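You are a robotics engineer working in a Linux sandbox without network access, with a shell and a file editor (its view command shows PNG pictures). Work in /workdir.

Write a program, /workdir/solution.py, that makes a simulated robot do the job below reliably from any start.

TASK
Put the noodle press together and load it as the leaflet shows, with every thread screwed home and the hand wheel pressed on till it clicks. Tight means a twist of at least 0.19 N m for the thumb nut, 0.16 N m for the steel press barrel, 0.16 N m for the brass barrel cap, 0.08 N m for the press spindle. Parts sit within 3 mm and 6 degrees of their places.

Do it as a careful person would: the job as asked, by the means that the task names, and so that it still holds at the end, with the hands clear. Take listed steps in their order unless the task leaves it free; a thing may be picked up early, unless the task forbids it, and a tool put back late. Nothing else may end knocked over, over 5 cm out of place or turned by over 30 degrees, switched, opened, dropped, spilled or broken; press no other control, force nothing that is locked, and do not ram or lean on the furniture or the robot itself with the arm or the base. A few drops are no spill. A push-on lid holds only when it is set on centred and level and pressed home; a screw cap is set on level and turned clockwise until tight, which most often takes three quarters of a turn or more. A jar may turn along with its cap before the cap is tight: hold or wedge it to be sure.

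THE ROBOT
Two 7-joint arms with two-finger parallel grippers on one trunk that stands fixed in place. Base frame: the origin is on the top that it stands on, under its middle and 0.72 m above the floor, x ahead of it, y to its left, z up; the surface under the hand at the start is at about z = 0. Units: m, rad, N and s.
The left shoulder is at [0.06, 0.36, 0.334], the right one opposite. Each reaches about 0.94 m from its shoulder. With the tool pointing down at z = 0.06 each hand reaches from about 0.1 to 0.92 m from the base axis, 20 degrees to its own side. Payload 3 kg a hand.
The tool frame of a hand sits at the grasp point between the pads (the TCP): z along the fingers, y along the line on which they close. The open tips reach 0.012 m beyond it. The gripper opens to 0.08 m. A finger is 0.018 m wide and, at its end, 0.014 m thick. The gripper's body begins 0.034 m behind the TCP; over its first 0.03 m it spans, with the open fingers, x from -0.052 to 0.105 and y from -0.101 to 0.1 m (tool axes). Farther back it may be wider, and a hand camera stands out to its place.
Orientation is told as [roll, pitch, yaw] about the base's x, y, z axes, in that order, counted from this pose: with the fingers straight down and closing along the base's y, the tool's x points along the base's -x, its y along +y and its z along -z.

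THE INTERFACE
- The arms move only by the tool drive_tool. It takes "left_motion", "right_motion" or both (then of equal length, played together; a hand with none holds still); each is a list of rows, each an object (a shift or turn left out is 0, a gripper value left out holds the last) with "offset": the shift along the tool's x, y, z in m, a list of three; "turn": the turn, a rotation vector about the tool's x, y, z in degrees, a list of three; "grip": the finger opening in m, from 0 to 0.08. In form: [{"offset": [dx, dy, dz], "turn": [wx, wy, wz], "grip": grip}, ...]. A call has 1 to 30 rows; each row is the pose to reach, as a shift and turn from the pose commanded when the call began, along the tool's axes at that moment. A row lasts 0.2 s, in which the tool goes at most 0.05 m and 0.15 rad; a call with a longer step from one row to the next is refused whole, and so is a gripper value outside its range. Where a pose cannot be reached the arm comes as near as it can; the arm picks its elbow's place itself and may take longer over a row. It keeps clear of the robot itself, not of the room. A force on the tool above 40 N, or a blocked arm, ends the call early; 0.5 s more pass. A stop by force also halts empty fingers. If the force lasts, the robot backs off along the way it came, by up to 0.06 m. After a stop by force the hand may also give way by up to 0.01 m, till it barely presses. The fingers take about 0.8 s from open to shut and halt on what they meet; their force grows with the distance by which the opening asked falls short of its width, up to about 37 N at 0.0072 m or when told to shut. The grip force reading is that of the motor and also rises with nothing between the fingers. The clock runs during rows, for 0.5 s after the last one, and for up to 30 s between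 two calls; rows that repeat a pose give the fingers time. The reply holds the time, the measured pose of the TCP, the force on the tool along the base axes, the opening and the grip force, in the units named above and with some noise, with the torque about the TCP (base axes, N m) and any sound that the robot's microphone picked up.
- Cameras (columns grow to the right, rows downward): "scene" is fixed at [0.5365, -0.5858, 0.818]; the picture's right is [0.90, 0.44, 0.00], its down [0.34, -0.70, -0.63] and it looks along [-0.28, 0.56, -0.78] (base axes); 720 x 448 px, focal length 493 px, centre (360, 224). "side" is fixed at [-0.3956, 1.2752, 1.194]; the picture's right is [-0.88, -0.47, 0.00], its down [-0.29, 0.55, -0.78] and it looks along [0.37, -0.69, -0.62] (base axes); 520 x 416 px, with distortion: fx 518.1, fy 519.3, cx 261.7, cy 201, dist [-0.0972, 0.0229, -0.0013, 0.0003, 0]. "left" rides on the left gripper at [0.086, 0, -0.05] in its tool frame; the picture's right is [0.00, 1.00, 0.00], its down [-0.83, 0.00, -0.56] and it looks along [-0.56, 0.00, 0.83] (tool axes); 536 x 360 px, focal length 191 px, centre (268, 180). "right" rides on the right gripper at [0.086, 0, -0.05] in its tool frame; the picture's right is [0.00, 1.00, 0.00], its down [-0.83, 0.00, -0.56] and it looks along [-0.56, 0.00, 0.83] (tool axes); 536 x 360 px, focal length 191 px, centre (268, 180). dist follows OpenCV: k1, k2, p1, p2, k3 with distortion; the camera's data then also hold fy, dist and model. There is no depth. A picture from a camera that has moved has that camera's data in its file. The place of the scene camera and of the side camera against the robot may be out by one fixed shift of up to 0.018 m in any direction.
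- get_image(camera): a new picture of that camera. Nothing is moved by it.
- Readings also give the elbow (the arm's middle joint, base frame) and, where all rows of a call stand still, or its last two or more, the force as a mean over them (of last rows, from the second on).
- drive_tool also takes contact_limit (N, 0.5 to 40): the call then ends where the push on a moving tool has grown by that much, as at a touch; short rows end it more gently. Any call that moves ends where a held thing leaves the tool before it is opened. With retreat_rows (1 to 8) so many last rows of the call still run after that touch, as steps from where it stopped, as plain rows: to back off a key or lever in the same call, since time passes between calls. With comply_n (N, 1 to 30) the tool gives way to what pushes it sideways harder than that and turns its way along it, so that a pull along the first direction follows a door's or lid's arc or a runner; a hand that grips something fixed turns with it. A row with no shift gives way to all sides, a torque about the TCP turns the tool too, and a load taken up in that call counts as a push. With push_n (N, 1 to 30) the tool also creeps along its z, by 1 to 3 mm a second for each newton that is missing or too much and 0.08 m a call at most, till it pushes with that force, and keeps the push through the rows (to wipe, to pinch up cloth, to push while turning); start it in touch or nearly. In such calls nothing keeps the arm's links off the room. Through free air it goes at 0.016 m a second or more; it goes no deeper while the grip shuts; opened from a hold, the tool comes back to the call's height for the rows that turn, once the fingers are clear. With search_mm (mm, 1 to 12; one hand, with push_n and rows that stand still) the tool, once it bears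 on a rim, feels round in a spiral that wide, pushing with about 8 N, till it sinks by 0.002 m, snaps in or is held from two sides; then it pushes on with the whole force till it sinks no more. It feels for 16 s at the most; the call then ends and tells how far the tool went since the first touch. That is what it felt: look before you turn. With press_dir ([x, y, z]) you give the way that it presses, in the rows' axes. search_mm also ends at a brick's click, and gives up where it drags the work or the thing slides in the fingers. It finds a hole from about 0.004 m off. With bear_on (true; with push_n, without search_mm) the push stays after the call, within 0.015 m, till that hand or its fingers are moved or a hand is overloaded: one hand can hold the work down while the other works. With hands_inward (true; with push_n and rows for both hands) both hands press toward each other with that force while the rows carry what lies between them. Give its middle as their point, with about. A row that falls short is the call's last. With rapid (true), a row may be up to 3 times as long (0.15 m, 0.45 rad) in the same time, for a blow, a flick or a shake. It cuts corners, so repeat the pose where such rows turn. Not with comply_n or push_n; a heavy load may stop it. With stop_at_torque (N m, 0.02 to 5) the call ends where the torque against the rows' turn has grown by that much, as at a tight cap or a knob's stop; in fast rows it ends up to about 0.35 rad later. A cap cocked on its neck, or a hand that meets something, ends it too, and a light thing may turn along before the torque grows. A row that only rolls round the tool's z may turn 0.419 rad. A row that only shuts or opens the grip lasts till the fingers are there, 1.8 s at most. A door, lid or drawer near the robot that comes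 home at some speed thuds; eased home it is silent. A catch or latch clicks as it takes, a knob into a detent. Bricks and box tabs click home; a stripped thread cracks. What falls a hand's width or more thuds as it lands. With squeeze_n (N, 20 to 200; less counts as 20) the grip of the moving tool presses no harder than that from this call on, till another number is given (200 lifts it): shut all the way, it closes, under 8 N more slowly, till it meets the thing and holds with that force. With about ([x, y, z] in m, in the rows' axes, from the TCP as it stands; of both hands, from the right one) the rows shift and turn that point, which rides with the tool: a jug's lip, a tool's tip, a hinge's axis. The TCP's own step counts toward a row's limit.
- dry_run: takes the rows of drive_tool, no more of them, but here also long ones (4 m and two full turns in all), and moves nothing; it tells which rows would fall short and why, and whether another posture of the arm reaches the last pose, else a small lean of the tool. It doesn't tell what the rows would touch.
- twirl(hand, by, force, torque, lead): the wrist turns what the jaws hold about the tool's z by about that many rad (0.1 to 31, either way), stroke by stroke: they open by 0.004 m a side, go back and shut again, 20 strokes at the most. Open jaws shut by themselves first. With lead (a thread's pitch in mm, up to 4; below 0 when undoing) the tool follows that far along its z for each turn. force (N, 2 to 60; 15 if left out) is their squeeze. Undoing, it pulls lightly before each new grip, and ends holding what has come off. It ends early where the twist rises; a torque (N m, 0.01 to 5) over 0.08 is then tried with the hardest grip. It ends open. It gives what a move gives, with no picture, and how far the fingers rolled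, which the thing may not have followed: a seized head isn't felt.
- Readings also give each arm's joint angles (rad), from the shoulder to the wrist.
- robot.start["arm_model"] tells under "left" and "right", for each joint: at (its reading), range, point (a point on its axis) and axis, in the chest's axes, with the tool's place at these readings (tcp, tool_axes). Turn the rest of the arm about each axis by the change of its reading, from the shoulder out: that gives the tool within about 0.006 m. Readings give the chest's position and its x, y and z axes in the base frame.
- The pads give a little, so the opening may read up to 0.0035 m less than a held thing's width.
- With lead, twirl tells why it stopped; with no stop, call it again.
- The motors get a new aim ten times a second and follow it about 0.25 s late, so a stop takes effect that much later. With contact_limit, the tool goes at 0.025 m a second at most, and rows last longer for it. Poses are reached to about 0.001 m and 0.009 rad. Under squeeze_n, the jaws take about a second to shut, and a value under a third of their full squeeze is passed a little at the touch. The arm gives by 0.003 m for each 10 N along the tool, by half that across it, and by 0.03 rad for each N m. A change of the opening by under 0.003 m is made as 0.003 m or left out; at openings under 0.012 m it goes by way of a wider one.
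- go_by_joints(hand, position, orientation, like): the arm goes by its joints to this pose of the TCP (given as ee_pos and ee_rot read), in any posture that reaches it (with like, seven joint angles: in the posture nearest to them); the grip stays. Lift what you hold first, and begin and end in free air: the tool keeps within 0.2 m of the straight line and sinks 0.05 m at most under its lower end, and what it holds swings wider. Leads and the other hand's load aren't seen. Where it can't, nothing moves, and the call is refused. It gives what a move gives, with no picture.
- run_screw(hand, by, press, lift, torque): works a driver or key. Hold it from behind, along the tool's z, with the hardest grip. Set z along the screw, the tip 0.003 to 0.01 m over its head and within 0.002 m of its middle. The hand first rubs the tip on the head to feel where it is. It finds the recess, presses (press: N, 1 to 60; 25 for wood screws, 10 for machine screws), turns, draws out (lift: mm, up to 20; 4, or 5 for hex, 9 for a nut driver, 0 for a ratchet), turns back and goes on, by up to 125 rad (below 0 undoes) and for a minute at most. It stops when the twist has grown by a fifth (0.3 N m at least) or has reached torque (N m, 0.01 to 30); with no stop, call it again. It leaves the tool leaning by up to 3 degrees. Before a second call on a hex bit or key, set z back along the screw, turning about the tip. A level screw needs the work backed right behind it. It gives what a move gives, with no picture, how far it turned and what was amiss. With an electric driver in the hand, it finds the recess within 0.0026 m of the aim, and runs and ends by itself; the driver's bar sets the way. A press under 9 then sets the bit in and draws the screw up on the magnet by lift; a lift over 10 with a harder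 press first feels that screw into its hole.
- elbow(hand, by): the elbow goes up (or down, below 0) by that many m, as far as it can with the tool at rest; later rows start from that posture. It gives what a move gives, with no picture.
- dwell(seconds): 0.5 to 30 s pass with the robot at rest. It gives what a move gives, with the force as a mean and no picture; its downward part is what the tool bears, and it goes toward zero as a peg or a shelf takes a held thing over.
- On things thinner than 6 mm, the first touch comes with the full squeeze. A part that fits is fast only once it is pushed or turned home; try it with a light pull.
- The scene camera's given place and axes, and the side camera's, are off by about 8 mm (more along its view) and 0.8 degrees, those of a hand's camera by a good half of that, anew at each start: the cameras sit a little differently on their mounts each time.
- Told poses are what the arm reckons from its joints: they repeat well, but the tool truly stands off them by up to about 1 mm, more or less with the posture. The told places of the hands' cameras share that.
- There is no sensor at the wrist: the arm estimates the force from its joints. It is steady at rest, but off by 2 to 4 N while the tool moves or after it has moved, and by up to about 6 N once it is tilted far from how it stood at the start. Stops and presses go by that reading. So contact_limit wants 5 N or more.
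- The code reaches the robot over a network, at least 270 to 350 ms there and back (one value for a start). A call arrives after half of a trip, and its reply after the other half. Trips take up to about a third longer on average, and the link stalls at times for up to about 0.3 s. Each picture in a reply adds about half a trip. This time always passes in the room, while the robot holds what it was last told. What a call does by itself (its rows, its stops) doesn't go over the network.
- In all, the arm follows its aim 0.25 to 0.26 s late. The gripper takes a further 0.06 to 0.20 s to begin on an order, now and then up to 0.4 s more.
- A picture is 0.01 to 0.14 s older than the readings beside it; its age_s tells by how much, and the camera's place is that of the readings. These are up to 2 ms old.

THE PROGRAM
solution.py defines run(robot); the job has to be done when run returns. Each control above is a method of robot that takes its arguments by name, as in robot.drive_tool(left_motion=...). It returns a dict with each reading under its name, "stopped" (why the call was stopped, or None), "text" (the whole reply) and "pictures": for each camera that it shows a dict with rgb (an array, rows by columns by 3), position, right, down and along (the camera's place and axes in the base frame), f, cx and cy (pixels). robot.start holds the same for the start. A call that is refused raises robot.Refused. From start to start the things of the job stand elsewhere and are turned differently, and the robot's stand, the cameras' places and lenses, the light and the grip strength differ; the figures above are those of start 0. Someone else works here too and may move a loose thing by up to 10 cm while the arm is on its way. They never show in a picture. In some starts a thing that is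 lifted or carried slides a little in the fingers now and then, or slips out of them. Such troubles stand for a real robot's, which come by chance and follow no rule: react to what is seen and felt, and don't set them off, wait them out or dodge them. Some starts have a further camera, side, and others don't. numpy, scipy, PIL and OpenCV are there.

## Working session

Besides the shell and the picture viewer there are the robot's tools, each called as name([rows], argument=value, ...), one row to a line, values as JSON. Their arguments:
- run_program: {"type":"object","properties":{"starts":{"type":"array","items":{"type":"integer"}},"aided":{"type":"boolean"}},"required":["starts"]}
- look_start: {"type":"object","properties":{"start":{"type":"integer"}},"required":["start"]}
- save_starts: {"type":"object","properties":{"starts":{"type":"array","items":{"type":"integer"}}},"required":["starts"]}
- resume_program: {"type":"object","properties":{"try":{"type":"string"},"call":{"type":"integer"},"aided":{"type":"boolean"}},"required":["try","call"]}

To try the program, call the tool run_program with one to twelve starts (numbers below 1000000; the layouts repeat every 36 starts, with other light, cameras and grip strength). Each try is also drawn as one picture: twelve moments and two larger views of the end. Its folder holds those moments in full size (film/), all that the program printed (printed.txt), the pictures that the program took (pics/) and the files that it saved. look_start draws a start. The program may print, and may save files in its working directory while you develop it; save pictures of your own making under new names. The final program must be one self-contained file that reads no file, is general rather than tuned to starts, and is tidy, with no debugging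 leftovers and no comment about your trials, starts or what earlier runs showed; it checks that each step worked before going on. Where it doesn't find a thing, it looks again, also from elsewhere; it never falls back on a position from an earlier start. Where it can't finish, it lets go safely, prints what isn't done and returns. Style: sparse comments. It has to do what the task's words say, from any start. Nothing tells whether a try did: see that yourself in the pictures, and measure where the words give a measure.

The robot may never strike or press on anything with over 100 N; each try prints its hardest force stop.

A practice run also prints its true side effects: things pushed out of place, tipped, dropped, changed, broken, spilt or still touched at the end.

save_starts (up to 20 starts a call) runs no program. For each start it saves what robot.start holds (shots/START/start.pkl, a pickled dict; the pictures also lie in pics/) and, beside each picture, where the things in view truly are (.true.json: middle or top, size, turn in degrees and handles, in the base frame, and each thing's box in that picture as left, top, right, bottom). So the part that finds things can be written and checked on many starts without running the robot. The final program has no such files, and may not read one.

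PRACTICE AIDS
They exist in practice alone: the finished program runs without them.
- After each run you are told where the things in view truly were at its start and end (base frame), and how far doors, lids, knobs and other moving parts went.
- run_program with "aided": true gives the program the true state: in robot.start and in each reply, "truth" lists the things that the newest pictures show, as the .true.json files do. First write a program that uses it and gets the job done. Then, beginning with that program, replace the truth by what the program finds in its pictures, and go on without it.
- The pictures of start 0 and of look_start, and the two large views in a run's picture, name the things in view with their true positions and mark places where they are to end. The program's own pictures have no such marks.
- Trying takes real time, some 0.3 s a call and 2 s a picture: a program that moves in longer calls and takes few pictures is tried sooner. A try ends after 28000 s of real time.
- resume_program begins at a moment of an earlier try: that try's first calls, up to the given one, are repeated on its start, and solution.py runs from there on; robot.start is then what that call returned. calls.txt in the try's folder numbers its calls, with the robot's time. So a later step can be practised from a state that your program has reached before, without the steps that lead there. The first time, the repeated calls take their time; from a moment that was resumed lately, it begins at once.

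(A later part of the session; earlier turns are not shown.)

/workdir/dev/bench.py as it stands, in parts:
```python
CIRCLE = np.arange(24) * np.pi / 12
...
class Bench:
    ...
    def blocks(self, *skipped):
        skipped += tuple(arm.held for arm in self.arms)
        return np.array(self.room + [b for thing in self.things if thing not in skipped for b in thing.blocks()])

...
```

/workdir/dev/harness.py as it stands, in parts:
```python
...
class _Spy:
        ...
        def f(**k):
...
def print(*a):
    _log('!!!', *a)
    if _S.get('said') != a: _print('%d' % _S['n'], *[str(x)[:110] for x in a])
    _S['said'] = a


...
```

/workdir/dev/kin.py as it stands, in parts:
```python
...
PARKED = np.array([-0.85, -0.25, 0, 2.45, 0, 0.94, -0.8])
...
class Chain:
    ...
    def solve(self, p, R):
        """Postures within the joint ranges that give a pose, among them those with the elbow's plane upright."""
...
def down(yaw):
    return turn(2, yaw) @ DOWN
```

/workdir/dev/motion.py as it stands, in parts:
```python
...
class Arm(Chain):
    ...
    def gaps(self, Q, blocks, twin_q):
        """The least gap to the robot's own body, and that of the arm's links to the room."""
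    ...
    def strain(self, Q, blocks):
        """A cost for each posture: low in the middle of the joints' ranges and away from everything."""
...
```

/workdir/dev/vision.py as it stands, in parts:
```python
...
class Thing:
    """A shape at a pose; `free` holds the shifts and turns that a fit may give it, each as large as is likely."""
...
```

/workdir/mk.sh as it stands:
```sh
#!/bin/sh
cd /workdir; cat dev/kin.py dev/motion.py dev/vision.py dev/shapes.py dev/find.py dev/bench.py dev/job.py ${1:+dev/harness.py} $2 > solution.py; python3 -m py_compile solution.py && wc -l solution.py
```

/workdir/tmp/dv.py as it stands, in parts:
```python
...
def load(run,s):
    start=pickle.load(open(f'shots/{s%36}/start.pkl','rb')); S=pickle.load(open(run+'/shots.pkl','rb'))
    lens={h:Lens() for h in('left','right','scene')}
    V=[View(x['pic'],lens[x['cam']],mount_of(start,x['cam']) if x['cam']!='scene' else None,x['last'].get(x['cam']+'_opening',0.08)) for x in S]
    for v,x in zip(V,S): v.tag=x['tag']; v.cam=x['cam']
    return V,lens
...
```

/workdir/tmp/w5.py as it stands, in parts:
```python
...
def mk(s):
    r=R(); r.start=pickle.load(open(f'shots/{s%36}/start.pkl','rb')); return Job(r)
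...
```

View /workdir/tmp/lay.png

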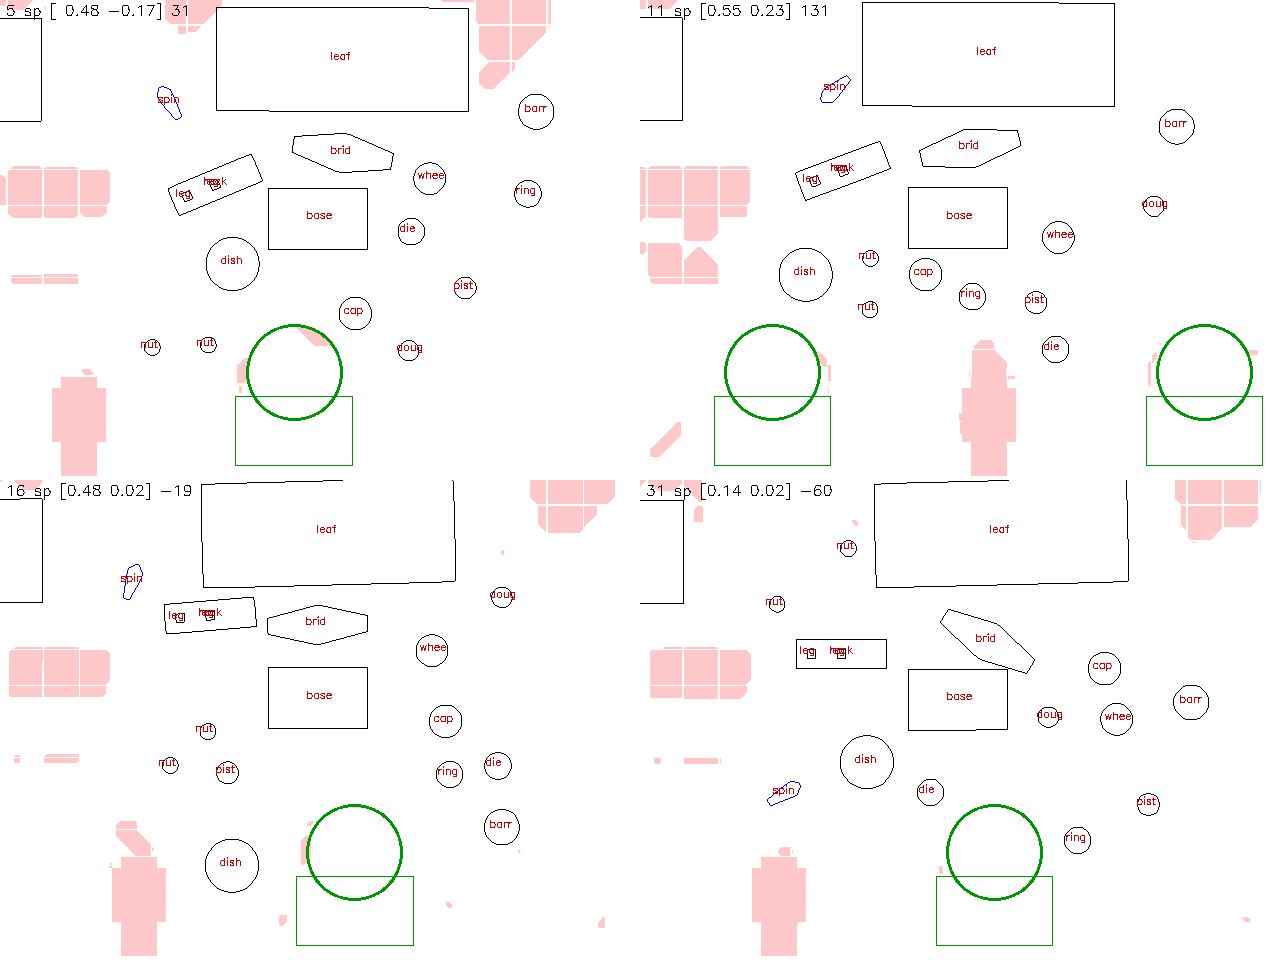

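```bash
cd /workdir && cat tmp/o1.txt | cut -c1-300; cat > tmp/w6.py <<'EOF'
exec(open('/workdir/tmp/w5.py').read().split('cases=')[0])
j=mk(5); W,j.room=pickle.load(open('tmp/world41.pkl','rb')); j.things=[Thing(*x) for x in W]
for a in j.arms:
  for y in (-0.332,-0.4,-0.468):
    for z in (0.067,0.098,0.12,0.17,0.22):
        out=[]
        for yaw in CIRCLE[::6]:
            p=np.array([0.315,y,z]); Q=a.solve(p,down(yaw)); Q=Q[(abs(Q[:,2])<1.3)&(abs(Q[:,4])<1.45)]
            if len(Q):
                c=a.strain(Q,j.blocks()); q=Q[c.argmin()]; own,room=a.gaps(q[None],j.blocks(),PARKED)
                out.append('%.1f(q4 %.2f own %.0f room %.0f)'%(c.min(),q[3],own[0]*1000,room[0]*1000))
            else: out.append('-')
        print(a.side,y,z,*out)
EOF
python3 tmp/w6.py
```

```text
42 6 OK cpu 44 sim 1352 calls 567 pics 142 l relay spindle 80 l r r r r r relay nut 0 r l l relay ring 0 l l l r l l l
43 7 OK cpu 21 sim 1317 calls 541 pics 139 l l l r relay bridge 0 r r r r l relay ring 0 l l l r r r r
44 8 OK cpu 41 sim 1328 calls 543 pics 139 l l l r r r relay nut 0 r l l r l l r l relay spindle 80 l l
45 9 OK cpu 18 sim 1314 calls 527 pics 133 r l l l l r r r l l relay dough 0 l r l l r
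46 10 OK cpu 48 sim 1347 calls 556 pics 140 l l l l l r relay nut 0 r r l l l r l l relay spindle 80 r r
47 11 OK cpu 18 sim 1313 calls 529 pics 131 r l r r r r relay nut 0 r l l l l l r l r
48 12 OK cpu 30 sim 1424 calls 596 pics 150 l l l l r relay nut 0 l r relay nut 0 r r r l relay barrel 0 r r relay dough 0 r l l l r
49 13 OK cpu 19 sim 1312 calls 550 pics 138 l l r r r r relay nut 0 r r r l l r r r r relay wheel 0 r
50 14 OK cpu 35 sim 1312 calls 560 pics 147 l relay spindle 80 l l l l l relay nut 0 l l l l relay ring 0 l l l l l r r
51 15 OK cpu 20 sim 1331 calls 546 pics 139 l l r r l l l relay die 0 l l r relay barrel 0 r l r l l l
52 16 OK cpu 67 sim 1570 calls 682 pics 166 l l l l l l r relay die 0 l r relay ring 0 l r relay barrel 0 l r relay dough 0 l l r relay cap 0 l l relay spindle 80 r r
53 17 OK cpu 54 sim 1314 calls 541 pics 138 r l l l r r r l relay ring 0 l l l l r r relay spindle 80 r r
67 31 OK cpu 38 sim 1596 calls 697 pics 169 r l l l l relay nut 0 l l l relay die 0 l r relay ring 0 l r relay barrel 0 l r relay dough 0 l r relay piston 0 l r relay cap 0 l l r
68 32 OK cpu 20 sim 1313 calls 546 pics 139 l l r r r relay nut 0 l l l l l l r r relay cap 0 r r r
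69 33 OK cpu 27 sim 1367 calls 570 pics 146 l l r r r r relay nut 0 r l l relay ring 0 l l l relay dough 0 l l r l r
70 34 OK cpu 45 sim 1356 calls 566 pics 144 l l l l l l l r relay ring 0 l r relay barrel 0 r l l l r relay spindle 80 l r
71 35 OK cpu 61 sim 1378 calls 580 pics 143 l r r r r relay nut 0 r l relay nut 0 r r l l l r r l relay spindle 80 r r
left -0.332 0.067 0.1(q4 1.34 own 41 room 60) 0.8(q4 1.33 own 58 room 60) 0.1(q4 1.34 own 44 room 60) 0.1(q4 1.34 own 41 room 60)
left -0.332 0.098 0.2(q4 1.36 own 40 room 60) 0.8(q4 1.35 own 53 room 60) 0.2(q4 1.36 own 40 room 60) 0.2(q4 1.36 own 40 room 60)
left -0.332 0.12 0.2(q4 1.36 own 38 room 60) 0.8(q4 1.35 own 51 room 60) 0.2(q4 1.36 own 38 room 60) 0.2(q4 1.36 own 38 room 60)
left -0.332 0.17 0.1(q4 1.35 own 43 room 60) 1.0(q4 1.35 own 39 room 60) 0.1(q4 1.35 own 43 room 60) 0.2(q4 1.35 own 39 room 60)
left -0.332 0.22 1.6(q4 1.32 own 19 room 60) 2.7(q4 1.31 own 17 room 60) 0.0(q4 1.32 own 60 room 60) 1.8(q4 1.32 own 17 room 60)
left -0.4 0.067 1.9(q4 0.64 own 34 room 60) 2.2(q4 0.63 own 36 room 60) 1.9(q4 0.64 own 33 room 60) 1.9(q4 0.65 own 30 room 60)
left -0.4 0.098 1.9(q4 0.69 own 30 room 60) 2.1(q4 0.67 own 39 room 60) 1.9(q4 0.68 own 36 room 60) 1.9(q4 0.69 own 33 room 60)
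left -0.4 0.12 1.8(q4 0.71 own 30 room 60) 2.1(q4 0.69 own 39 room 60) 1.8(q4 0.69 own 36 room 60) 1.8(q4 0.70 own 33 room 60)
left -0.4 0.17 1.5(q4 0.68 own 32 room 60) 1.9(q4 0.67 own 40 room 60) 1.5(q4 0.69 own 31 room 60) 1.5(q4 0.68 own 34 room 60)
left -0.4 0.22 - - - -
left -0.468 0.067 - - - -
left -0.468 0.098 - - - -
left -0.468 0.12 - - - -
left -0.468 0.17 - - - -
left -0.468 0.22 - - - -
right -0.332 0.067 - - - -
right -0.332 0.098 - - - -
right -0.332 0.12 - - - -
right -0.332 0.17 - - - -
right -0.332 0.22 4.5(q4 3.01 own 21 room 60) 4.3(q4 3.02 own 23 room 60) 4.4(q4 3.01 own 22 room 60) inf(q4 2.98 own -78 room 60)
right -0.4 0.067 - - - -
right -0.4 0.098 - - - -
right -0.4 0.12 - - - -
right -0.4 0.17 - inf(q4 3.04 own -50 room 60) - -
right -0.4 0.22 4.1(q4 3.01 own 25 room 60) 4.2(q4 3.01 own 23 room 60) 4.1(q4 3.01 own 26 room 60) inf(q4 2.97 own -42 room 60)
right -0.468 0.067 - - - -
right -0.468 0.098 inf(q4 3.03 own 36 room 60) inf(q4 3.02 own 37 room 60) inf(q4 3.03 own 7 room 60) inf(q4 3.02 own 37 room 60)
right -0.468 0.12 inf(q4 3.02 own 38 room 60) 3.8(q4 3.02 own 39 room 60) 5.2(q4 3.01 own 39 room 60) inf(q4 3.02 own 38 room 60)
right -0.468 0.17 3.2(q4 2.99 own 43 room 60) 3.2(q4 2.99 own 46 room 60) 4.3(q4 2.99 own 44 room 60) 3.2(q4 2.99 own 46 room 60)
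right -0.468 0.22 2.5(q4 2.98 own 46 room 60) 2.5(q4 2.99 own 50 room 60) 2.5(q4 2.98 own 47 room 60) 2.5(q4 2.93 own 42 room 60)
```

```bash
cd /workdir && ./mk.sh dev
```

```text
1762 solution.py
```

run_program(starts=[42,44,63,70,52,67,58,47,45,43], aided=true)

```text
start 42: the program ran to its end; ended at 2705 s after 1178 calls; force stops 0; side effects: none; picture: runs/027_start42/film.png
truly, at the start (base frame, m): press leg middle [0.335, 0.29, 0.048], turned -81.0 degrees; press leg middle [0.343, 0.24, 0.048], turned -81.0 degrees; green catch dish middle [0.079, 0.108, 0.011], turned -89.0 degrees; blue press bridge middle [0.385, 0.0, 0.01], turned -90.0 degrees; pierced brass die middle [0.162, -0.168, 0.004], turned -60.0 degrees; red seal ring middle [0.206, -0.306, 0.004], turned 107.0 degrees; rice dough plug middle [0.313, -0.365, 0.017], turned 9.0 degrees; wooden piston middle [0.385, -0.153, 0.011], turned -138.0 degrees; thumb nut middle [0.199, 0.214, 0.008], turned 92.0 degrees; thumb nut middle [0.187, 0.128, 0.008], turned -31.0 degrees; steel press barrel middle [0.403, -0.351, 0.032], turned 6.0 degrees; brass barrel cap middle [-0.015, -0.185, 0.013], turned 95.0 degrees; press spindle middle [0.322, 0.024, 0.015], turned -32.0 degrees; black hand wheel middle [0.106, -0.029, 0.009], turned -29.0 degrees; leaflet middle [0.552, -0.051, 0.121], turned -89.0 degrees; leg rack middle [0.343, 0.24, 0.011], turned -81.0 degrees
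truly, at the end (base frame, m): press leg middle [0.265, 0.068, 0.053], turned -93.0 degrees; press leg middle [0.265, -0.068, 0.053], turned -93.0 degrees; green catch dish middle [0.265, 0.0, 0.021], turned -45.0 degrees; blue press bridge middle [0.265, -0.001, 0.084], turned -90.0 degrees; pierced brass die middle [0.264, -0.001, 0.088], turned -5.0 degrees; red seal ring middle [0.265, -0.001, 0.096], turned 93.0 degrees; rice dough plug middle [0.264, -0.001, 0.109], turned 87.0 degrees; wooden piston middle [0.265, -0.001, 0.137], turned -109.0 degrees; thumb nut middle [0.265, 0.068, 0.091], turned -150.0 degrees; thumb nut middle [0.265, -0.068, 0.091], turned 60.0 degrees; steel press barrel middle [0.265, -0.001, 0.118], turned 66.0 degrees; brass barrel cap middle [0.265, -0.001, 0.153], turned 80.0 degrees; press spindle middle [0.265, -0.001, 0.18], turned 140.0 degrees; black hand wheel middle [0.265, -0.001, 0.207], turned -71.0 degrees; leaflet middle [0.539, 0.67, 0.121], turned -90.0 degrees; burner frame middle [0.276, 0.67, 0.023], turned -90.0 degrees
145 it is not in the fingers
198 it was not where it had been
229 catch dish: the left arm was held up on its way
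351 bridge: the fingers met something on their way down
840 barrel cap: the left arm found no way
949 spindle: it was not where it had been
1101 hand wheel: it is not in the fingers
1174 the right arm was held up on its way
1178 the press is built and loaded
t 2704 cpu 281 rss 276

start 44: the program ran to its end; ended at 2314 s after 955 calls; force stops 0; side effects: none; picture: runs/027_start44/film.png
truly, at the start (base frame, m): press leg middle [0.423, 0.166, 0.048], turned -79.0 degrees; press leg middle [0.432, 0.117, 0.048], turned -79.0 degrees; green catch dish middle [0.309, 0.193, 0.011], turned 2.0 degrees; blue press bridge middle [0.12, 0.069, 0.01], turned 100.0 degrees; pierced brass die middle [0.204, -0.102, 0.004], turned 123.0 degrees; red seal ring middle [0.171, -0.191, 0.004], turned 147.0 degrees; rice dough plug middle [0.307, -0.218, 0.017], turned -129.0 degrees; wooden piston middle [0.386, -0.368, 0.011], turned 178.0 degrees; thumb nut middle [0.222, 0.046, 0.008], turned -63.0 degrees; thumb nut middle [0.203, 0.216, 0.008], turned 78.0 degrees; steel press barrel middle [0.504, -0.313, 0.032], turned 178.0 degrees; brass barrel cap middle [0.445, -0.029, 0.013], turned -141.0 degrees; press spindle middle [0.553, 0.222, 0.011], turned 10.0 degrees; black hand wheel middle [0.394, -0.249, 0.009], turned -113.0 degrees; leaflet middle [0.622, -0.04, 0.121], turned -89.0 degrees; pan support middle [0.357, 0.413, 0.048], turned 0.0 degrees
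truly, at the end (base frame, m): press leg middle [0.315, 0.068, 0.053], turned -93.0 degrees; press leg middle [0.315, -0.068, 0.053], turned -92.0 degrees; green catch dish middle [0.315, -0.001, 0.021], turned -72.0 degrees; blue press bridge middle [0.315, 0.0, 0.084], turned 90.0 degrees; pierced brass die middle [0.315, -0.001, 0.088], turned 139.0 degrees; red seal ring middle [0.315, 0.0, 0.096], turned 163.0 degrees; rice dough plug middle [0.315, 0.001, 0.109], turned -144.0 degrees; wooden piston middle [0.315, 0.0, 0.137], turned 179.0 degrees; thumb nut middle [0.315, -0.068, 0.091], turned 0.0 degrees; thumb nut middle [0.315, 0.068, 0.091], turned -118.0 degrees; steel press barrel middle [0.315, 0.0, 0.118], turned -135.0 degrees; brass barrel cap middle [0.315, 0.0, 0.153], turned -169.0 degrees; press spindle middle [0.315, 0.0, 0.18], turned 21.0 degrees; black hand wheel middle [0.315, 0.0, 0.207], turned -98.0 degrees; small dough ball middle [0.22, -0.725, 0.021], turned -20.0 degrees; small dough ball middle [0.22, -0.645, 0.021], turned -70.0 degrees
955 the press is built and loaded
t 2314 cpu 107 rss 285

start 63: the program ran to its end; ended at 2358 s after 1117 calls; force stops 0; side effects: none; picture: runs/027_start63/film.png
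truly, at the start (base frame, m): press leg middle [0.365, 0.3, 0.048], turned -90.0 degrees; press leg middle [0.365, 0.25, 0.048], turned -90.0 degrees; green catch dish middle [0.098, 0.224, 0.011], turned -65.0 degrees; blue press bridge middle [0.383, 0.051, 0.01], turned -91.0 degrees; pierced brass die middle [0.18, -0.132, 0.004], turned 107.0 degrees; red seal ring middle [0.414, -0.245, 0.004], turned 123.0 degrees; rice dough plug middle [0.161, -0.244, 0.017], turned 55.0 degrees; wooden piston middle [0.297, -0.314, 0.011], turned -5.0 degrees; thumb nut middle [0.153, 0.113, 0.008], turned 145.0 degrees; thumb nut middle [0.298, 0.312, 0.008], turned 44.0 degrees; steel press barrel middle [0.326, -0.14, 0.032], turned 65.0 degrees; brass barrel cap middle [0.116, -0.008, 0.013], turned 88.0 degrees; press spindle middle [0.253, 0.191, 0.011], turned 98.0 degrees; black hand wheel middle [0.502, -0.25, 0.009], turned -104.0 degrees; leaflet middle [0.56, 0.024, 0.121], turned -92.0 degrees; pan support middle [0.307, 0.419, 0.048], turned 0.0 degrees
truly, at the end (base frame, m): press leg middle [0.265, 0.118, 0.053], turned -93.0 degrees; press leg middle [0.265, -0.018, 0.053], turned -92.0 degrees; green catch dish middle [0.265, 0.05, 0.021], turned 115.0 degrees; blue press bridge middle [0.265, 0.05, 0.084], turned -89.0 degrees; pierced brass die middle [0.265, 0.05, 0.088], turned 168.0 degrees; red seal ring middle [0.265, 0.049, 0.096], turned 137.0 degrees; rice dough plug middle [0.265, 0.049, 0.109], turned -7.0 degrees; wooden piston middle [0.265, 0.049, 0.137], turned 84.0 degrees; thumb nut middle [0.265, -0.018, 0.091], turned -153.0 degrees; thumb nut middle [0.265, 0.118, 0.091], turned -88.0 degrees; steel press barrel middle [0.265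, 0.05, 0.118], turned 52.0 degrees; brass barrel cap middle [0.265, 0.05, 0.153], turned 69.0 degrees; press spindle middle [0.265, 0.05, 0.18], turned 0.0 degrees; black hand wheel middle [0.265, 0.05, 0.207], turned -14.0 degrees; pan support middle [0.307, 0.551, 0.048], turned 0.0 degrees; leaflet middle [0.539, 0.72, 0.121], turned -90.0 degrees
285 bridge: it was not where it had been
664 dough: it is not in the fingers
1117 the press is built and loaded
t 2358 cpu 157 rss 282

start 70: the program ran to its end; ended at 2311 s after 1021 calls; force stops 1, the hardest at 40 N; side effects: none; picture: runs/027_start70/film.png
truly, at the start (base frame, m): press leg middle [0.445, 0.225, 0.048], turned -86.0 degrees; press leg middle [0.448, 0.175, 0.048], turned -86.0 degrees; green catch dish middle [0.213, 0.191, 0.011], turned -53.0 degrees; blue press bridge middle [0.438, -0.032, 0.01], turned -90.0 degrees; pierced brass die middle [0.284, -0.187, 0.004], turned -89.0 degrees; red seal ring middle [0.173, -0.278, 0.004], turned 33.0 degrees; rice dough plug middle [0.286, -0.257, 0.017], turned 158.0 degrees; wooden piston middle [0.101, -0.116, 0.011], turned 75.0 degrees; thumb nut middle [0.369, 0.117, 0.008], turned 146.0 degrees; thumb nut middle [0.312, 0.084, 0.008], turned 40.0 degrees; steel press barrel middle [0.227, -0.44, 0.032], turned 45.0 degrees; brass barrel cap middle [0.162, -0.042, 0.013], turned -10.0 degrees; press spindle middle [0.375, -0.197, 0.011], turned -23.0 degrees; black hand wheel middle [0.476, -0.37, 0.009], turned -129.0 degrees; leg rack middle [0.448, 0.175, 0.011], turned -86.0 degrees; leaflet middle [0.614, -0.1, 0.121], turned -90.0 degrees
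truly, at the end (base frame, m): press leg middle [0.315, 0.018, 0.053], turned -93.0 degrees; press leg middle [0.315, -0.118, 0.053], turned -93.0 degrees; green catch dish middle [0.316, -0.049, 0.021], turned -8.0 degrees; blue press bridge middle [0.315, -0.05, 0.084], turned -90.0 degrees; pierced brass die middle [0.315, -0.05, 0.088], turned -43.0 degrees; red seal ring middle [0.315, -0.05, 0.096], turned 135.0 degrees; rice dough plug middle [0.314, -0.051, 0.109], turned -142.0 degrees; wooden piston middle [0.315, -0.051, 0.137], turned 106.0 degrees; thumb nut middle [0.315, 0.018, 0.091], turned 117.0 degrees; thumb nut middle [0.315, -0.118, 0.091], turned 66.0 degrees; steel press barrel middle [0.315, -0.05, 0.118], turned 94.0 degrees; brass barrel cap middle [0.315, -0.05, 0.153], turned 3.0 degrees; press spindle middle [0.315, -0.05, 0.18], turned 38.0 degrees; black hand wheel middle [0.315, -0.05, 0.207], turned -163.0 degrees; burner frame middle [0.326, 0.62, 0.023], turned -90.0 degrees; small dough ball middle [0.22, -0.695, 0.021], turned -70.0 degrees
269 bridge: it is not in the fingers
293 thumb nut: the fingers met something on their way down
468 die: the left arm was held up on its way
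762 barrel cap: it is not in the fingers
1021 the press is built and loaded
t 2311 cpu 129 rss 273

start 52: the program ran to its end; ended at 511 s after 344 calls; force stops 0; side effects: none; picture: runs/027_start52/film.png
truly, at the start (base frame, m): press leg middle [0.449, -0.07, 0.048], turned -85.0 degrees; press leg middle [0.453, -0.12, 0.048], turned -85.0 degrees; green catch dish middle [0.035, -0.156, 0.011], turned 34.0 degrees; blue press bridge middle [0.437, -0.298, 0.01], turned -88.0 degrees; pierced brass die middle [0.203, -0.598, 0.004], turned 72.0 degrees; red seal ring middle [0.188, -0.518, 0.004], turned -54.0 degrees; rice dough plug middle [0.483, -0.605, 0.017], turned -125.0 degrees; wooden piston middle [0.191, -0.148, 0.011], turned -23.0 degrees; thumb nut middle [0.203, -0.052, 0.008], turned -91.0 degrees; thumb nut middle [0.26, -0.115, 0.008], turned 160.0 degrees; steel press barrel middle [0.101, -0.605, 0.032], turned -67.0 degrees; brass barrel cap middle [0.277, -0.512, 0.013], turned -85.0 degrees; press spindle middle [0.51, 0.011, 0.011], turned 161.0 degrees; black hand wheel middle [0.395, -0.489, 0.009], turned 148.0 degrees; leg rack middle [0.453, -0.12, 0.011], turned -85.0 degrees; pan support middle [0.357, 0.069, 0.048], turned 0.0 degrees
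truly, at the end (base frame, m): press leg middle [0.449, -0.07, 0.048], turned -85.0 degrees; press leg middle [0.453, -0.12, 0.048], turned -85.0 degrees; green catch dish middle [0.121, -0.082, 0.011], turned -147.0 degrees; blue press bridge middle [0.437, -0.298, 0.01], turned -88.0 degrees; pierced brass die middle [0.203, -0.598, 0.004], turned 72.0 degrees; red seal ring middle [0.188, -0.518, 0.004], turned -54.0 degrees; rice dough plug middle [0.483, -0.605, 0.017], turned -125.0 degrees; wooden piston middle [0.191, -0.148, 0.011], turned -23.0 degrees; thumb nut middle [0.203, -0.052, 0.008], turned -91.0 degrees; thumb nut middle [0.26, -0.115, 0.008], turned 160.0 degrees; steel press barrel middle [0.101, -0.605, 0.032], turned -67.0 degrees; brass barrel cap middle [0.277, -0.512, 0.013], turned -85.0 degrees; press spindle middle [0.51, 0.011, 0.011], turned 161.0 degrees; black hand wheel middle [0.395, -0.489, 0.009], turned 148.0 degrees; air sleeve middle [0.27, 0.085, 0.018], turned 90.0 degrees; brass jet middle [0.215, 0.105, 0.009], turned 90.0 degrees
136 catch dish: it was not where it had been
153 catch dish: the left arm was held up on its way
220 catch dish: the left hand could not roll
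229 catch dish: the left arm was held up on its way
284 catch dish: the right arm found no way
308 catch dish: the right arm has no way to its rest
332 the right arm has no way to its rest
338 the right arm has no way to its rest
344 the right arm has no way to its rest
344 not done: catch dish, leg, leg, bridge, thumb nut, thumb nut, die, seal ring, barrel, dough, piston, barrel ca
t 488 cpu 92 rss 259

start 67: the program ran to its end; ended at 2353 s after 1122 calls; force stops 0; side effects: none; picture: runs/027_start67/film.png
truly, at the start (base frame, m): press leg middle [0.393, -0.055, 0.048], turned -90.0 degrees; press leg middle [0.392, -0.105, 0.048], turned -90.0 degrees; green catch dish middle [0.211, -0.147, 0.011], turned 144.0 degrees; blue press bridge middle [0.413, -0.349, 0.01], turned 59.0 degrees; pierced brass die middle [0.161, -0.253, 0.004], turned 90.0 degrees; red seal ring middle [0.08, -0.499, 0.004], turned -96.0 degrees; rice dough plug middle [0.285, -0.451, 0.017], turned -21.0 degrees; wooden piston middle [0.139, -0.617, 0.011], turned 143.0 degrees; thumb nut middle [0.476, 0.003, 0.008], turned 24.0 degrees; thumb nut middle [0.569, -0.117, 0.008], turned -165.0 degrees; steel press barrel middle [0.309, -0.69, 0.032], turned 19.0 degrees; brass barrel cap middle [0.366, -0.545, 0.013], turned -145.0 degrees; press spindle middle [0.159, -0.009, 0.011], turned 176.0 degrees; black hand wheel middle [0.282, -0.565, 0.009], turned 98.0 degrees; pan support middle [0.357, 0.069, 0.048], turned 0.0 degrees; leg rack middle [0.392, -0.105, 0.011], turned -90.0 degrees
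truly, at the end (base frame, m): press leg middle [0.315, -0.232, 0.053], turned -93.0 degrees; press leg middle [0.315, -0.368, 0.053], turned -93.0 degrees; green catch dish middle [0.316, -0.3, 0.021], turned 85.0 degrees; blue press bridge middle [0.315, -0.301, 0.084], turned 91.0 degrees; pierced brass die middle [0.315, -0.301, 0.088], turned -164.0 degrees; red seal ring middle [0.315, -0.3, 0.096], turned 126.0 degrees; rice dough plug middle [0.315, -0.3, 0.109], turned 40.0 degrees; wooden piston middle [0.315, -0.3, 0.137], turned -135.0 degrees; thumb nut middle [0.315, -0.232, 0.091], turned -90.0 degrees; thumb nut middle [0.315, -0.368, 0.091], turned 136.0 degrees; steel press barrel middle [0.315, -0.301, 0.118], turned 124.0 degrees; brass barrel cap middle [0.315, -0.301, 0.153], turned 15.0 degrees; press spindle middle [0.315, -0.301, 0.18], turned 18.0 degrees; black hand wheel middle [0.315, -0.301, 0.207], turned 119.0 degrees; small dough ball middle [0.22, -0.945, 0.021], turned -70.0 degrees; burner frame middle [0.326, 0.37, 0.023], turned -90.0 degrees
130 catch dish: the left arm was held up on its way
496 die: it is not in the fingers
562 seal ring: the left arm was held up on its way
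602 seal ring: the right arm was held up on its way
1122 the press is built and loaded
t 2353 cpu 103 rss 269

start 58: the program ran to its end; ended at 1996 s after 835 calls; force stops 0; side effects: none; picture: runs/027_start58/film.png
truly, at the start (base frame, m): press leg middle [0.429, 0.331, 0.048], turned -88.0 degrees; press leg middle [0.43, 0.281, 0.048], turned -88.0 degrees; green catch dish middle [0.335, 0.299, 0.011], turned 87.0 degrees; blue press bridge middle [0.439, 0.099, 0.01], turned -87.0 degrees; pierced brass die middle [0.313, -0.163, 0.004], turned -163.0 degrees; red seal ring middle [0.37, -0.058, 0.004], turned -91.0 degrees; rice dough plug middle [0.23, -0.17, 0.017], turned 96.0 degrees; wooden piston middle [0.209, 0.108, 0.011], turned 75.0 degrees; thumb nut middle [0.191, 0.254, 0.008], turned 43.0 degrees; thumb nut middle [0.498, 0.297, 0.008], turned 101.0 degrees; steel press barrel middle [0.417, -0.206, 0.032], turned -104.0 degrees; brass barrel cap middle [0.254, -0.286, 0.013], turned 128.0 degrees; press spindle middle [0.093, 0.147, 0.011], turned 17.0 degrees; black hand wheel middle [0.148, -0.043, 0.009], turned -39.0 degrees; leaflet middle [0.614, 0.05, 0.121], turned -90.0 degrees; pan support middle [0.357, 0.469, 0.048], turned 0.0 degrees
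truly, at the end (base frame, m): press leg middle [0.315, 0.168, 0.053], turned -93.0 degrees; press leg middle [0.315, 0.032, 0.053], turned -92.0 degrees; green catch dish middle [0.316, 0.1, 0.021], turned 102.0 degrees; blue press bridge middle [0.315, 0.1, 0.084], turned -89.0 degrees; pierced brass die middle [0.316, 0.1, 0.088], turned -162.0 degrees; red seal ring middle [0.316, 0.099, 0.096], turned -44.0 degrees; rice dough plug middle [0.316, 0.1, 0.109], turned 97.0 degrees; wooden piston middle [0.315, 0.1, 0.137], turned 63.0 degrees; thumb nut middle [0.315, 0.032, 0.091], turned 178.0 degrees; thumb nut middle [0.315, 0.168, 0.091], turned 57.0 degrees; steel press barrel middle [0.315, 0.1, 0.118], turned -147.0 degrees; brass barrel cap middle [0.315, 0.1, 0.153], turned -125.0 degrees; press spindle middle [0.068, 0.141, 0.011], turned 46.0 degrees; black hand wheel middle [0.148, -0.043, 0.009], turned -39.0 degrees; pan support middle [0.357, 0.601, 0.048], turned 0.0 degrees; leaflet middle [0.614, 0.05, 0.121], turned -90.0 degrees
748 spindle: it is not in the fingers
792 spindle: the fingers met something on their way down
835 spindle: the right arm found no way
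835 spindle: the right arm has no way to its rest
835 the right arm has no way to its rest
835 the right arm has no way to its rest
835 the right arm has no way to its rest
835 not done: spindle, hand wheel
t 1995 cpu 435 rss 273

start 47: the program ran to its end; ended at 2112 s after 948 calls; force stops 0; side effects: none; picture: runs/027_start47/film.png
truly, at the start (base frame, m): press leg middle [0.376, 0.289, 0.048], turned -69.0 degrees; press leg middle [0.394, 0.242, 0.048], turned -69.0 degrees; green catch dish middle [0.221, 0.304, 0.011], turned 2.0 degrees; blue press bridge middle [0.431, 0.03, 0.01], turned 102.0 degrees; pierced brass die middle [0.097, -0.113, 0.004], turned 87.0 degrees; red seal ring middle [0.184, 0.026, 0.004], turned -7.0 degrees; rice dough plug middle [0.336, -0.276, 0.017], turned 163.0 degrees; wooden piston middle [0.175, -0.08, 0.011], turned 162.0 degrees; thumb nut middle [0.163, 0.197, 0.008], turned -110.0 degrees; thumb nut middle [0.248, 0.196, 0.008], turned -161.0 degrees; steel press barrel middle [0.469, -0.314, 0.032], turned -154.0 degrees; brass barrel cap middle [0.221, 0.104, 0.013], turned -69.0 degrees; press spindle middle [0.529, 0.255, 0.011], turned -44.0 degrees; black hand wheel middle [0.283, -0.117, 0.009], turned 89.0 degrees; leaflet middle [0.614, 0.0, 0.121], turned -90.0 degrees; pan support middle [0.357, 0.419, 0.048], turned 0.0 degrees
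truly, at the end (base frame, m): press leg middle [0.315, 0.118, 0.053], turned -93.0 degrees; press leg middle [0.315, -0.018, 0.053], turned -92.0 degrees; green catch dish middle [0.315, 0.05, 0.021], turned 93.0 degrees; blue press bridge middle [0.315, 0.05, 0.084], turned 90.0 degrees; pierced brass die middle [0.315, 0.049, 0.088], turned 117.0 degrees; red seal ring middle [0.315, 0.049, 0.096], turned 53.0 degrees; rice dough plug middle [0.315, 0.049, 0.109], turned 137.0 degrees; wooden piston middle [0.315, 0.05, 0.137], turned 178.0 degrees; thumb nut middle [0.315, 0.118, 0.091], turned -120.0 degrees; thumb nut middle [0.315, -0.018, 0.091], turned -173.0 degrees; steel press barrel middle [0.315, 0.05, 0.118], turned -76.0 degrees; brass barrel cap middle [0.315, 0.05, 0.153], turned -82.0 degrees; press spindle middle [0.315, 0.05, 0.18], turned 30.0 degrees; black hand wheel middle [0.315, 0.05, 0.207], turned 89.0 degrees; pan support middle [0.357, 0.551, 0.048], turned 0.0 degrees; pan support middle [0.357, 0.507, 0.048], turned 0.0 degrees
129 catch dish: the left arm was held up on its way
266 bridge: it is not in the fingers
948 the press is built and loaded
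t 2112 cpu 125 rss 283

start 45: the program ran to its end; ended at 1990 s after 878 calls; force stops 0; side effects: none; picture: runs/027_start45/film.png
truly, at the start (base frame, m): press leg middle [0.447, 0.345, 0.048], turned -97.0 degrees; press leg middle [0.442, 0.296, 0.048], turned -97.0 degrees; green catch dish middle [0.165, 0.194, 0.011], turned 146.0 degrees; blue press bridge middle [0.436, 0.097, 0.01], turned -98.0 degrees; pierced brass die middle [0.336, -0.047, 0.004], turned 175.0 degrees; red seal ring middle [0.234, -0.092, 0.004], turned -168.0 degrees; rice dough plug middle [0.162, -0.217, 0.017], turned 141.0 degrees; wooden piston middle [0.108, 0.069, 0.011], turned -28.0 degrees; thumb nut middle [0.303, 0.264, 0.008], turned 160.0 degrees; thumb nut middle [0.226, -0.005, 0.008], turned -175.0 degrees; steel press barrel middle [0.331, -0.302, 0.032], turned -170.0 degrees; brass barrel cap middle [0.314, -0.187, 0.013], turned 156.0 degrees; press spindle middle [0.279, 0.359, 0.011], turned 101.0 degrees; black hand wheel middle [0.434, -0.069, 0.009], turned -138.0 degrees; leaflet middle [0.62, 0.052, 0.121], turned -90.0 degrees; pan support middle [0.357, 0.469, 0.048], turned 0.0 degrees
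truly, at the end (base frame, m): press leg middle [0.315, 0.168, 0.053], turned -93.0 degrees; press leg middle [0.315, 0.032, 0.053], turned -93.0 degrees; green catch dish middle [0.316, 0.1, 0.021], turned 163.0 degrees; blue press bridge middle [0.314, 0.1, 0.084], turned -90.0 degrees; pierced brass die middle [0.314, 0.1, 0.088], turned 175.0 degrees; red seal ring middle [0.314, 0.1, 0.096], turned 165.0 degrees; rice dough plug middle [0.314, 0.099, 0.109], turned -144.0 degrees; wooden piston middle [0.314, 0.1, 0.137], turned -40.0 degrees; thumb nut middle [0.315, 0.168, 0.091], turned 130.0 degrees; thumb nut middle [0.315, 0.032, 0.091], turned 60.0 degrees; steel press barrel middle [0.314, 0.1, 0.118], turned -34.0 degrees; brass barrel cap middle [0.314, 0.1, 0.153], turned -131.0 degrees; press spindle middle [0.314, 0.1, 0.18], turned -43.0 degrees; black hand wheel middle [0.314, 0.1, 0.207], turned -122.0 degrees; pan support middle [0.357, 0.601, 0.048], turned 0.0 degrees; pan support middle [0.357, 0.557, 0.048], turned 0.0 degrees
878 the press is built and loaded
t 1989 cpu 77 rss 282

start 43: the program ran to its end; ended at 2193 s after 1019 calls; force stops 0; side effects: none; picture: runs/027_start43/film.png
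truly, at the start (base frame, m): press leg middle [0.419, 0.386, 0.048], turned -107.0 degrees; press leg middle [0.405, 0.338, 0.048], turned -107.0 degrees; green catch dish middle [0.159, 0.06, 0.011], turned 79.0 degrees; blue press bridge middle [0.14, 0.19, 0.01], turned 172.0 degrees; pierced brass die middle [0.219, -0.054, 0.004], turned 66.0 degrees; red seal ring middle [0.12, -0.219, 0.004], turned 149.0 degrees; rice dough plug middle [0.318, -0.231, 0.017], turned -107.0 degrees; wooden piston middle [0.404, -0.078, 0.011], turned -80.0 degrees; thumb nut middle [0.318, 0.312, 0.008], turned 148.0 degrees; thumb nut middle [0.404, 0.089, 0.008], turned 179.0 degrees; steel press barrel middle [0.472, -0.219, 0.032], turned -76.0 degrees; brass barrel cap middle [0.329, -0.153, 0.013], turned -95.0 degrees; press spindle middle [0.433, 0.16, 0.011], turned 167.0 degrees; black hand wheel middle [0.316, -0.049, 0.009], turned 115.0 degrees; pan support middle [0.357, 0.469, 0.048], turned 0.0 degrees; pan support middle [0.357, 0.513, 0.048], turned 0.0 degrees
truly, at the end (base frame, m): press leg middle [0.315, 0.168, 0.053], turned -93.0 degrees; press leg middle [0.315, 0.032, 0.053], turned 178.0 degrees; green catch dish middle [0.314, 0.1, 0.021], turned 122.0 degrees; blue press bridge middle [0.315, 0.099, 0.084], turned 90.0 degrees; pierced brass die middle [0.314, 0.099, 0.088], turned 81.0 degrees; rice dough plug middle [0.314, 0.099, 0.109], turned -33.0 degrees; wooden piston middle [0.314, 0.099, 0.137], turned -78.0 degrees; thumb nut middle [0.315, 0.168, 0.091], turned 77.0 degrees; thumb nut middle [0.315, 0.032, 0.091], turned 92.0 degrees; steel press barrel middle [0.315, 0.099, 0.118], turned -32.0 degrees; brass barrel cap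 middle [0.315, 0.099, 0.153], turned -82.0 degrees; press spindle middle [0.315, 0.099, 0.18], turned 61.0 degrees; black hand wheel middle [0.315, 0.099, 0.207], turned 71.0 degrees; pan support middle [0.357, 0.601, 0.048], turned 0.0 degrees; pan support middle [0.357, 0.557, 0.048], turned 0.0 degrees; leaflet middle [0.459, -0.84, 0.121], turned -90.0 degrees
truly, parts that move: second left window handle turns from 0 (shut) to 90 (open) degrees: 0 at the start, 0 to 0 on the way, 0 at the end
322 bridge: it would not go in
591 seal ring: it is not in the fingers
674 barrel: it is not in the fingers
1019 the press is built and loaded
t 2192 cpu 94 rss 268
```

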